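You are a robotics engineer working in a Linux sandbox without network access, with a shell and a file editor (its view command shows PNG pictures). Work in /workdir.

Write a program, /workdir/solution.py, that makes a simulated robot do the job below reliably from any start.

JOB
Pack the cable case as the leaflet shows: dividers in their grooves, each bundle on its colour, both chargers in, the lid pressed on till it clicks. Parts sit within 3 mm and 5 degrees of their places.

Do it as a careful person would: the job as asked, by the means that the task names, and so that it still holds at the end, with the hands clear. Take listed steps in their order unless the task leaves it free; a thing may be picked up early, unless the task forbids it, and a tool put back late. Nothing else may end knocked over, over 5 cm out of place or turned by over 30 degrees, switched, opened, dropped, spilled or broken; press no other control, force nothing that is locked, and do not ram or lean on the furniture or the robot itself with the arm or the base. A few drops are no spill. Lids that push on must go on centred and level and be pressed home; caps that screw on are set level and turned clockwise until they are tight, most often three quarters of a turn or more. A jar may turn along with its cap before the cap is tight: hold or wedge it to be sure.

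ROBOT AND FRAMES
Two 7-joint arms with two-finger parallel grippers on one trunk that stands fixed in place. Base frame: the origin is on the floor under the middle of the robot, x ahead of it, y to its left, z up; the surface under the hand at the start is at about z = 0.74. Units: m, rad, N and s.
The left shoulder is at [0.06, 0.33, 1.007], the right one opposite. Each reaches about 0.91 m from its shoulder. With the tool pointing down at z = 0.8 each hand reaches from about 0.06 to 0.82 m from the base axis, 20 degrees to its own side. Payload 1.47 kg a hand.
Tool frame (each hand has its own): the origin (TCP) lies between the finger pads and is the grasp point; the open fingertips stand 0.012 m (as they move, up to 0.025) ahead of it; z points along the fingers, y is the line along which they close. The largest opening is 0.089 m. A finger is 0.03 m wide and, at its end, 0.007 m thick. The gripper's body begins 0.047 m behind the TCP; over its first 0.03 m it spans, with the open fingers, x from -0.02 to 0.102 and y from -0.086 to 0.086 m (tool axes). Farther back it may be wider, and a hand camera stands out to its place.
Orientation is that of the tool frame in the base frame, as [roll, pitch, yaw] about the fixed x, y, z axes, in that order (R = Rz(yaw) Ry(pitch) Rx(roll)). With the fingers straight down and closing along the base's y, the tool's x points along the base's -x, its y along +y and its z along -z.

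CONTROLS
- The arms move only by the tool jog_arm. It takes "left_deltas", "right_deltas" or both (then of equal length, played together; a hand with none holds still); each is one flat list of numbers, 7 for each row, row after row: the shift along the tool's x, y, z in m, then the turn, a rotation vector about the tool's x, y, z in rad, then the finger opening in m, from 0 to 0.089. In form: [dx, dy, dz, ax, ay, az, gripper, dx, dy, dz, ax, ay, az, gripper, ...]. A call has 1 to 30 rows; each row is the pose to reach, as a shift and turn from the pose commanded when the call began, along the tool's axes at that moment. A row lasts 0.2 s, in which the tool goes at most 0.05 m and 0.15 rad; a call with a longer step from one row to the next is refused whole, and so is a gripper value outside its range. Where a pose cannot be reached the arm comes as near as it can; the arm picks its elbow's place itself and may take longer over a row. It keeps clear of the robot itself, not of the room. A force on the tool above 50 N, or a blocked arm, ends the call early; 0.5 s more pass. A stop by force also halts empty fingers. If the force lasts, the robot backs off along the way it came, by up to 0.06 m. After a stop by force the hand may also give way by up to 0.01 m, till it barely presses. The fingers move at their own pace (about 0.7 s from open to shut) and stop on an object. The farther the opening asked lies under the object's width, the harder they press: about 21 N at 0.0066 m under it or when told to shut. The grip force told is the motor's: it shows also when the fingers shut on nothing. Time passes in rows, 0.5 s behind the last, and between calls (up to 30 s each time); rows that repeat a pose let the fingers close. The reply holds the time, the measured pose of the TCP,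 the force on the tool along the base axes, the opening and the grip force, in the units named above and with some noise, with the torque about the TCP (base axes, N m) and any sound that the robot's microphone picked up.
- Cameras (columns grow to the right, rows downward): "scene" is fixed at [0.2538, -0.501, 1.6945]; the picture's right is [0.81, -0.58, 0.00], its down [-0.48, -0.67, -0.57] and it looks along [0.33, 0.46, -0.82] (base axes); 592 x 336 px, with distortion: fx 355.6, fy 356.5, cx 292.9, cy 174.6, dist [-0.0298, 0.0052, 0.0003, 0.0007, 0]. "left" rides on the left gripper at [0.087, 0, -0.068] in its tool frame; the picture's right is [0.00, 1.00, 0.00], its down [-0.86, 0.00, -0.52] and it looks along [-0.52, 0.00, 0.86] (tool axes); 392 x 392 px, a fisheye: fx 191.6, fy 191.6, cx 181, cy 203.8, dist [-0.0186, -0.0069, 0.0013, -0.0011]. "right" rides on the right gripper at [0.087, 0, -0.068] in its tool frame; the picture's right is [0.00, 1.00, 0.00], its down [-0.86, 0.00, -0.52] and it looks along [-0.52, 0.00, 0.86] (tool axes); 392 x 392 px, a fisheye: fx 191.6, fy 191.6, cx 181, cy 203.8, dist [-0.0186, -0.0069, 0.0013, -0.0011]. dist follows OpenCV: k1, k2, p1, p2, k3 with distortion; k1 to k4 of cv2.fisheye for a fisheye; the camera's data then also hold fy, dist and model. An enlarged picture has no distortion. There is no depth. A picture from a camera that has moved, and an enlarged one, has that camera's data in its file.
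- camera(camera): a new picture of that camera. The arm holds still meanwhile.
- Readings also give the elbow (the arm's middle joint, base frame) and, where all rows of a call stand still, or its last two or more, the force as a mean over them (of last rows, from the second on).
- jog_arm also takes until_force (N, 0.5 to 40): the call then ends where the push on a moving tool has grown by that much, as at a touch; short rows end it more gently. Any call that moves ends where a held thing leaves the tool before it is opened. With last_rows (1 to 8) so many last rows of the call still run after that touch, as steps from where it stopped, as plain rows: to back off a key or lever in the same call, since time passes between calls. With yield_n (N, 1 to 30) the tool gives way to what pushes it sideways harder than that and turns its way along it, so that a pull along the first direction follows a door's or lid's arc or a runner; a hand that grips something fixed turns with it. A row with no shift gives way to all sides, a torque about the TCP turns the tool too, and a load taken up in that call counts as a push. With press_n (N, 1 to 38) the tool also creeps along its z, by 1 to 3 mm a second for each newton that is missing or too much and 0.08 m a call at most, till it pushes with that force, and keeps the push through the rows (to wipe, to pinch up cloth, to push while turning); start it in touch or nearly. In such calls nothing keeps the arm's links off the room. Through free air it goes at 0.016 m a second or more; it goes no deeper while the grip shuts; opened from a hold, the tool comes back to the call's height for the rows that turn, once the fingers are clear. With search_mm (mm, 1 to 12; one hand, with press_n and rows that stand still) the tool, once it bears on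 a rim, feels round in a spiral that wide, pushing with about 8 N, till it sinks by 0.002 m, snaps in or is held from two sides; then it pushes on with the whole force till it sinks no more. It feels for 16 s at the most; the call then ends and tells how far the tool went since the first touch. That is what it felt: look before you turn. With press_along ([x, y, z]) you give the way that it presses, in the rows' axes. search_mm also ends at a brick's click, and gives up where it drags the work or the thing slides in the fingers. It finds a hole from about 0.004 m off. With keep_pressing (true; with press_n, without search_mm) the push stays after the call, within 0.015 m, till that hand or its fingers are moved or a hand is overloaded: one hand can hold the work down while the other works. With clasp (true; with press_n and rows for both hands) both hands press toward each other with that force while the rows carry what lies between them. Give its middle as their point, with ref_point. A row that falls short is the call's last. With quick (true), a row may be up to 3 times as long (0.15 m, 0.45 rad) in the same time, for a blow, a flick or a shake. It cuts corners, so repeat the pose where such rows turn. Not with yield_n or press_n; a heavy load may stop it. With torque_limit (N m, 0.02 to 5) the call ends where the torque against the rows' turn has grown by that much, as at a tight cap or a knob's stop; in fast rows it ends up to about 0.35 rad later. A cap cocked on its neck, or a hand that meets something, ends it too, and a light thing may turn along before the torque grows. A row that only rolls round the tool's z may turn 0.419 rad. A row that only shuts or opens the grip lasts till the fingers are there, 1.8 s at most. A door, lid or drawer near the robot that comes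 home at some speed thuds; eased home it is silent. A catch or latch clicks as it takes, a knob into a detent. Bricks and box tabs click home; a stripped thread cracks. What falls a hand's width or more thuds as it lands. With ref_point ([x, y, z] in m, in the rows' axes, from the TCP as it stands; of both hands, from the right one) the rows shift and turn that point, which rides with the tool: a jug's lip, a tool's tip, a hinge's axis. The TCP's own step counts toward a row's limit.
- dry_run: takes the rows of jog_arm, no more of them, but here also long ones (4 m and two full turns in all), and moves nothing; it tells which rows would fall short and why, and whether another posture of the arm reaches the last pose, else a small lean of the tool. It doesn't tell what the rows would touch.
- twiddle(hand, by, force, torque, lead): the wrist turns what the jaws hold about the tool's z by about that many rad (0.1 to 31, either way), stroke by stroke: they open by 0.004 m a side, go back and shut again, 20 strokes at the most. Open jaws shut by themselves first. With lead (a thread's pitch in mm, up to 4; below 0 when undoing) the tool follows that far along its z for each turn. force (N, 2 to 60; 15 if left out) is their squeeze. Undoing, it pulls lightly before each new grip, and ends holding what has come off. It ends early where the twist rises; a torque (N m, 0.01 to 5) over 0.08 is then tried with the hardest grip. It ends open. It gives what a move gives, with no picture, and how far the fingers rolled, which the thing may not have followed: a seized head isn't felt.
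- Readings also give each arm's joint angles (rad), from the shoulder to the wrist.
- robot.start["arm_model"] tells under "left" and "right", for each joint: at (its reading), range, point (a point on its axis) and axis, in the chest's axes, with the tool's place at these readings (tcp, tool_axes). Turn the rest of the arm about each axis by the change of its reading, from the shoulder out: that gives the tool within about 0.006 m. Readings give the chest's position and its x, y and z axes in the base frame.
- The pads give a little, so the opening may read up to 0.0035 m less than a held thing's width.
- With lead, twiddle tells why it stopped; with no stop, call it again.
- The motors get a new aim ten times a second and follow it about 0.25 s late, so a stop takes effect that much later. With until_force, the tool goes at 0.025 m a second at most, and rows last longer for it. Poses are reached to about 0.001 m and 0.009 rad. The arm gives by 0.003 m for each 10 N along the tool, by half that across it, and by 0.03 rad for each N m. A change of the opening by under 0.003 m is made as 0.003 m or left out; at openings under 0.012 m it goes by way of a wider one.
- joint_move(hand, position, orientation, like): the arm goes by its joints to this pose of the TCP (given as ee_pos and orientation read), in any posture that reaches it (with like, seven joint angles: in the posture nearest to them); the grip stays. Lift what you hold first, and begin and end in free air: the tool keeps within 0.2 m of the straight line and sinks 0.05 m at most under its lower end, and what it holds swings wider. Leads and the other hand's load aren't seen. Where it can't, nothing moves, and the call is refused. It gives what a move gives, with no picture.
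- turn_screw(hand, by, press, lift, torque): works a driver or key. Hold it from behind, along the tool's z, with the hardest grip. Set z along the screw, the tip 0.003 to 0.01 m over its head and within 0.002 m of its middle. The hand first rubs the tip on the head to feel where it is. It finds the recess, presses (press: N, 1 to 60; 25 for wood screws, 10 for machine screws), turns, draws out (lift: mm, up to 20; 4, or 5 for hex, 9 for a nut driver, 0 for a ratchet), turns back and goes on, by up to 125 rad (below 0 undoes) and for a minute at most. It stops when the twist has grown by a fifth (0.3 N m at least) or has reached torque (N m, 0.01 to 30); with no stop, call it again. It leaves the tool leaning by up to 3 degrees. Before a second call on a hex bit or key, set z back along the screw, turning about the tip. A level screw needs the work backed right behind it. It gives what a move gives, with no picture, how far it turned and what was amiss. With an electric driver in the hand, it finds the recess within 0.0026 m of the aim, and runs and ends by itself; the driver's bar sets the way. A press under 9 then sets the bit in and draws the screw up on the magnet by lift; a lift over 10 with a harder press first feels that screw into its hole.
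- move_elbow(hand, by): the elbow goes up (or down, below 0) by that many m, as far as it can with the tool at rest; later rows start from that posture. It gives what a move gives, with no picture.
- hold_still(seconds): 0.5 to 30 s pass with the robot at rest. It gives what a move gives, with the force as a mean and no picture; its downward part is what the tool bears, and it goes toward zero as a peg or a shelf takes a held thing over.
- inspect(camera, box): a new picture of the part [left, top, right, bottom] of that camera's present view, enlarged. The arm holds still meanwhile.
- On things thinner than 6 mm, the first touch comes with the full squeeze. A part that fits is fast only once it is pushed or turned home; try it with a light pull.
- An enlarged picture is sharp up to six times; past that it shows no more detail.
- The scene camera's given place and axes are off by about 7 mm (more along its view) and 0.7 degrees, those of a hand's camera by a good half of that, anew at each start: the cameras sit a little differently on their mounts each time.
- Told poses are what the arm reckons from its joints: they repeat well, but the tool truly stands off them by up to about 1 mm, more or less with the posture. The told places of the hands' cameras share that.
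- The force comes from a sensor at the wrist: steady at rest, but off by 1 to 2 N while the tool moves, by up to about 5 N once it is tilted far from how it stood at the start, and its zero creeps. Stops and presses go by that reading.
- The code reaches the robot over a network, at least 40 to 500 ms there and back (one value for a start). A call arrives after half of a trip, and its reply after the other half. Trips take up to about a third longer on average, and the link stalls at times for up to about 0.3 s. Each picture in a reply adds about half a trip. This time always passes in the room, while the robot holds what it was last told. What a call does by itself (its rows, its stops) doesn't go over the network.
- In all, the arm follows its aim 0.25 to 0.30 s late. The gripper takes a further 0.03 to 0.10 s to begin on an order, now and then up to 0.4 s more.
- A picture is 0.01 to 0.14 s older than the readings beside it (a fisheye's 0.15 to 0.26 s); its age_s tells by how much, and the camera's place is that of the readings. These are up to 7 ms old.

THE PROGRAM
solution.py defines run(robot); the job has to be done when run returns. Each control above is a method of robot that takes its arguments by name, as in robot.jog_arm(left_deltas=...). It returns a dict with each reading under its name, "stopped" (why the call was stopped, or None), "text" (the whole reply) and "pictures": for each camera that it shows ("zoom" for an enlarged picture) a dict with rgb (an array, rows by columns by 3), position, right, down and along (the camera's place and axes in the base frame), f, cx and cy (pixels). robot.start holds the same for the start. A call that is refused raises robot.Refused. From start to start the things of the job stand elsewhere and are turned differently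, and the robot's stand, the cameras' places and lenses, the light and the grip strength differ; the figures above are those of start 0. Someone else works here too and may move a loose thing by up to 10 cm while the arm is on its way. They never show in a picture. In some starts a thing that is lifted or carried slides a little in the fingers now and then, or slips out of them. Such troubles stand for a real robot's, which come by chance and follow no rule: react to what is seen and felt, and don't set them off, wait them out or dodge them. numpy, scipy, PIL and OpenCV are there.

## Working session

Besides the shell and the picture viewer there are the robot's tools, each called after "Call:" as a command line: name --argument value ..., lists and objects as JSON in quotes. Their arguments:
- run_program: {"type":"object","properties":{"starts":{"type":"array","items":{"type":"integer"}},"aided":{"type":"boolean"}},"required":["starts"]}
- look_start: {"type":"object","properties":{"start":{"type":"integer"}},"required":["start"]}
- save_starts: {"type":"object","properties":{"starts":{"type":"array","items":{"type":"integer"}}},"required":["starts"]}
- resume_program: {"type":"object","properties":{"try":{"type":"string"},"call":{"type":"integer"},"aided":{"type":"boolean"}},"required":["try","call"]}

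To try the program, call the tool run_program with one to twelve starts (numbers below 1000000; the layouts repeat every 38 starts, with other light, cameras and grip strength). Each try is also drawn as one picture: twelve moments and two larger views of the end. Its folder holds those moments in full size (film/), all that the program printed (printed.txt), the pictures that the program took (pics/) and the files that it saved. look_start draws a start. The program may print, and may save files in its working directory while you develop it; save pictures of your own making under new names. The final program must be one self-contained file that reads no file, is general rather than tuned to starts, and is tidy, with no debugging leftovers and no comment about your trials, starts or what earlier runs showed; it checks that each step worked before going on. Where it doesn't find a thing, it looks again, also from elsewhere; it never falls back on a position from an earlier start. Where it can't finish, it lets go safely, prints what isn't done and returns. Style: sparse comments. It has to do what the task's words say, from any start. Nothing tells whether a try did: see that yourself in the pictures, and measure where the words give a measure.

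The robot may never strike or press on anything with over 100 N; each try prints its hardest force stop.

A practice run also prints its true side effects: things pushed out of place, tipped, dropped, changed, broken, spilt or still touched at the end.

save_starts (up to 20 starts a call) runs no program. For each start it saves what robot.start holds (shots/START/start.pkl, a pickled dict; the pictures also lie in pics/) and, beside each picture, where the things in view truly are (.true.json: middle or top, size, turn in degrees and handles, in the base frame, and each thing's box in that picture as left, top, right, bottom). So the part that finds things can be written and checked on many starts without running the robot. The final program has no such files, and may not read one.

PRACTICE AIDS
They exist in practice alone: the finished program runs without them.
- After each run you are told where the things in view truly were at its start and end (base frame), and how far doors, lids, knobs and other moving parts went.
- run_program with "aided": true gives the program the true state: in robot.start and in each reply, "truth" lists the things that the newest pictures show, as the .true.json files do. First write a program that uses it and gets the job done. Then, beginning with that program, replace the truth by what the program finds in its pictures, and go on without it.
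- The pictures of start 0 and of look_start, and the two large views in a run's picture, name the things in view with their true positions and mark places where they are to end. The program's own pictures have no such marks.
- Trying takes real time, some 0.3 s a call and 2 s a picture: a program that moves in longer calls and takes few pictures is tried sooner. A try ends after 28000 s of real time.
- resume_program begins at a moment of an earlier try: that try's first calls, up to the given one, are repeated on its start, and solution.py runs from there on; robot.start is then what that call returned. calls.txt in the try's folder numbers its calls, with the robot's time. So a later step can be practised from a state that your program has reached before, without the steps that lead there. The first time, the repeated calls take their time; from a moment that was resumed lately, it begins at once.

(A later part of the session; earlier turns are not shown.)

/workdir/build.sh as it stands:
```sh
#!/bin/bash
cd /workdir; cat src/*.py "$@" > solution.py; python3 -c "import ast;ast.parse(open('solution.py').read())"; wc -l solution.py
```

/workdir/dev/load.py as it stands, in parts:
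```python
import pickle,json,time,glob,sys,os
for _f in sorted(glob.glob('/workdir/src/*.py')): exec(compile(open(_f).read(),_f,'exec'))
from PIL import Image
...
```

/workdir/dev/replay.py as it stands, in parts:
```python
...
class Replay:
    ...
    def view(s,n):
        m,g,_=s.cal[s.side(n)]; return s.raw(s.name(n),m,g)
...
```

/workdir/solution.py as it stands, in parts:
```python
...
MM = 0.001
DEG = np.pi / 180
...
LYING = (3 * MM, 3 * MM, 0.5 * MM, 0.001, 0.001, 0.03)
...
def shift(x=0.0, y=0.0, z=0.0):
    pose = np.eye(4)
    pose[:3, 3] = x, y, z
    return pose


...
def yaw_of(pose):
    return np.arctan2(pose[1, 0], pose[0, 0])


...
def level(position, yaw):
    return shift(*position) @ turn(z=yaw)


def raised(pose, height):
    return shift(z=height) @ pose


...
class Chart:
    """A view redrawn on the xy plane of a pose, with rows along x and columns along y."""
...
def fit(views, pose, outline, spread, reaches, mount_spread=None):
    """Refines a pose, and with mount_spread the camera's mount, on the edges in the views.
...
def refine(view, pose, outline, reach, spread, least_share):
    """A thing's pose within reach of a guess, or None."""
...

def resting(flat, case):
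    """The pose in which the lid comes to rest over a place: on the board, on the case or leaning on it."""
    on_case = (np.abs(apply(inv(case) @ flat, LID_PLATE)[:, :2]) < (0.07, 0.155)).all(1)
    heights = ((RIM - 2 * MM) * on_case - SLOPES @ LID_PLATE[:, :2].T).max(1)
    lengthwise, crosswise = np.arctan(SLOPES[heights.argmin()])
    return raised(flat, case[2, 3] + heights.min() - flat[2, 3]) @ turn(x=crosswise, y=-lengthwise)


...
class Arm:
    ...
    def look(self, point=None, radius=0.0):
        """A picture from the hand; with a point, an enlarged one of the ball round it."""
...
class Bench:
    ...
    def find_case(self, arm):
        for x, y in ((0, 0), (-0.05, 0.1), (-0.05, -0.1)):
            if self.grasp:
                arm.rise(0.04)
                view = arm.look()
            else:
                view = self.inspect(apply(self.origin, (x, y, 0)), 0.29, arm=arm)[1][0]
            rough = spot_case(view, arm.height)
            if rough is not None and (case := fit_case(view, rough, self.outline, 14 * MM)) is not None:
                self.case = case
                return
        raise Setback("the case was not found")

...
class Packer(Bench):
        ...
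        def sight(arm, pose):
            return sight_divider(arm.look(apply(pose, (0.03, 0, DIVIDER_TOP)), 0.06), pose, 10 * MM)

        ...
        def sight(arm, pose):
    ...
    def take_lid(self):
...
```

```bash
cd /workdir; python3 - <<'E'
import glob
def sub(old,new):
    hit=[f for f in glob.glob('/workdir/src/*') if f.endswith('.py') and old in open(f).read()]
    assert len(hit)==1,(old,hit)
    s=open(hit[0]).read(); assert s.count(old)==1; open(hit[0],'w').write(s.replace(old,new))
sub('''def resting(flat, case):
''','''def faint_lid(view, pose):
    """The best of several close fits side by side, which stronger edges nearby do not draw away, or None."""
    fits = [fit([view], pose @ shift(0, y), lid_outline, LYING, np.array([3, 2, 1.5, 1, 0.8]) * MM)
            for y in np.arange(-8, 9, 2) * MM]
    pose, _, share = max(fits, key=lambda result: result[2])
    return pose if share > 0.55 else None


def resting(flat, case):
''')
sub('''            view = arm.look()
            seen = refine(view, raised(pose, arm.height - pose[2, 3]), lid_outline, 10 * MM, LYING, 0.5)
            return seen if seen is not None and fit([view], seen, lid_ends, (0,) * 6, [1.5 * MM])[2] > 0.25 else None
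''','''            view, pose = arm.look(), raised(pose, arm.height - pose[2, 3])
            seen = refine(view, pose, lid_outline, 10 * MM, LYING, 0.5)
            if seen is not None and fit([view], seen, lid_ends, (0,) * 6, [1.5 * MM])[2] > 0.25:
                return seen
            return faint_lid(view, pose) if self.setbacks > 3 else None
''')
E
./build.sh; diff /tmp/sol_066.py solution.py; cat dev/load.py | head -12
cat > /tmp/n159.py <<'E'
exec(open('/workdir/dev/replay.py').read())
import importlib.util, types
spec=importlib.util.spec_from_file_location('S','/workdir/solution.py'); S=importlib.util.module_from_spec(spec); import sys; sys.modules['S']=S; spec.loader.exec_module(S)
R=Replay('066_start159')
h=R.cal['left'][2][2,3]
case=level((0.547,0.040,h),-0.3*DEG)
class Done(Exception): pass
# Drive the built file's own take_lid with the saved survey and close-up pictures.
for setbacks in (1,4):
  for a,n in ((740,743),(756,759),(773,776),(789,792),(807,810),(824,827),(840,843)):
    sv=R.view(a); v=R.view(n); job=object.__new__(S.Packer)
    job.setbacks=setbacks; job.case=case; job.origin=R.cal['right'][2]
    job.find_case=lambda arm:None; job.nearest=lambda p:[None]
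    job.survey=lambda e,height,pitch:iter([S.Chart(sv,raised(case,height),0.27,0.28,pitch)])
    job.plan=lambda gs:next(iter(gs))
    def take(grasp,sight):
        seen=sight(types.SimpleNamespace(look=lambda:v,height=h),grasp.thing); g=grasp.thing
        print(setbacks,n,'survey (%.1f,%.1f,%.1f)'%(*(g[:2,3]/MM),yaw_of(g)/DEG%180),'->',None if seen is None else '(%.1f,%.1f,%.1f)'%(*(seen[:2,3]/MM),yaw_of(seen)/DEG%180))
    job.take=take; job.take_lid()
v=R.view(843)
print('wrong places:',[S.faint_lid(v,level((x,y,h),t*DEG)) is not None for x,y,t in ((0.68,0.02,92),(0.74,0.02,92),(0.708,0.02,105),(0.69,0.0,80))])
E
timeout 200 python3 /tmp/n159.py
```

```text
2054 solution.py
826a827,834
> def faint_lid(view, pose):
>     """The best of several close fits side by side, which stronger edges nearby do not draw away, or None."""
>     fits = [fit([view], pose @ shift(0, y), lid_outline, LYING, np.array([3, 2, 1.5, 1, 0.8]) * MM)
>             for y in np.arange(-8, 9, 2) * MM]
>     pose, _, share = max(fits, key=lambda result: result[2])
>     return pose if share > 0.55 else None
> 
> 
1941,1943c1949,1953
<             view = arm.look()
<             seen = refine(view, raised(pose, arm.height - pose[2, 3]), lid_outline, 10 * MM, LYING, 0.5)
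<             return seen if seen is not None and fit([view], seen, lid_ends, (0,) * 6, [1.5 * MM])[2] > 0.25 else None
---
>             view, pose = arm.look(), raised(pose, arm.height - pose[2, 3])
>             seen = refine(view, pose, lid_outline, 10 * MM, LYING, 0.5)
>             if seen is not None and fit([view], seen, lid_ends, (0,) * 6, [1.5 * MM])[2] > 0.25:
>                 return seen
>             return faint_lid(view, pose) if self.setbacks > 3 else None
import pickle,json,time,glob,sys,os
for _f in sorted(glob.glob('/workdir/src/*.py')): exec(compile(open(_f).read(),_f,'exec'))
from PIL import Image
np.set_printoptions(precision=2,suppress=True,linewidth=200)
def things(s):
    T=json.load(open(f'/workdir/shots/{s}/pics/000_scene.true.json'))['things']
    for h in('left','right'):
        for t in json.load(open(f'/workdir/shots/{s}/pics/000_{h}.true.json'))['things']:
            if not any(u['centre']==t['centre'] for u in T): T.append(t)
    return T
def show(im,name='/tmp/a.png'): Image.fromarray(np.clip(im,0,255).astype(np.uint8)).save(name)
def sheet(ims,cols,name='/tmp/a.png'):
1 743 survey (712.4,19.7,91.3) -> None
1 759 survey (712.4,19.7,91.3) -> None
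1 776 survey (712.4,19.7,91.3) -> None
1 792 survey (712.4,19.7,91.3) -> (709.0,20.8,92.5)
1 810 survey (712.4,19.7,91.3) -> None
1 827 survey (712.4,19.7,91.3) -> None
1 843 survey (712.4,19.7,91.3) -> None
4 743 survey (712.4,19.7,91.3) -> (709.1,20.6,92.4)
4 759 survey (712.4,19.7,91.3) -> (709.0,20.8,92.4)
4 776 survey (712.4,19.7,91.3) -> (709.1,21.3,92.4)
4 792 survey (712.4,19.7,91.3) -> (709.0,20.8,92.5)
4 810 survey (712.4,19.7,91.3) -> (709.0,20.0,92.4)
4 827 survey (712.4,19.7,91.3) -> (709.0,20.9,92.5)
4 843 survey (712.4,19.7,91.3) -> (709.2,21.3,92.4)
wrong places: [False, False, False, False]
```

```bash
cd /workdir; mkdir -p /tmp/iso && cp solution.py /tmp/iso/ && (cd /tmp/iso && python3 -c "import solution; print(callable(solution.run))"); grep -n "open(\|pickle\|truth\|imwrite\|\.save(" solution.py; grep -n "^import\|^from\|print(" solution.py; for d in runs/066_*; do echo $d $(grep -c fit_lid $d/printed.txt); done; tail -18 solution.py
```

```text
True
3:import itertools
4:from contextlib import suppress
5:from dataclasses import dataclass, replace
7:import cv2
8:import numpy as np
9:from scipy.ndimage import binary_erosion, binary_fill_holes, gaussian_filter1d
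10:from scipy.spatial.transform import Rotation
11:from scipy.stats import theilslopes
1556:                print(f"{action.__name__}: {trouble}")
2046:                print(f"Not done: {', '.join(list(steps)[done:])} ({trouble}).")
runs/066_start154 0
runs/066_start158 0
runs/066_start159 15
runs/066_start160 0
runs/066_start161 0
runs/066_start162 1
runs/066_start163 1
runs/066_start164 0
runs/066_start165 0
runs/066_start166 0
runs/066_start167 0
            self.persist(self.press_lid, tries=2)

    def pack(self):
        steps = {"finding the case": self.prepare, "the dividers": self.pack_dividers, "the bundles": self.pack_bundles,
                 "the chargers": self.pack_chargers, "the lid": self.close_lid}
        for done, action in enumerate(steps.values()):
            try:
                action()
            except (Setback, self.robot.Refused) as trouble:
                print(f"Not done: {', '.join(list(steps)[done:])} ({trouble}).")
                break
        for arm in self.arms:
            with suppress(Setback, self.robot.Refused):
                arm.travel(arm.home)


def run(robot):
    Packer(robot).pack()
```

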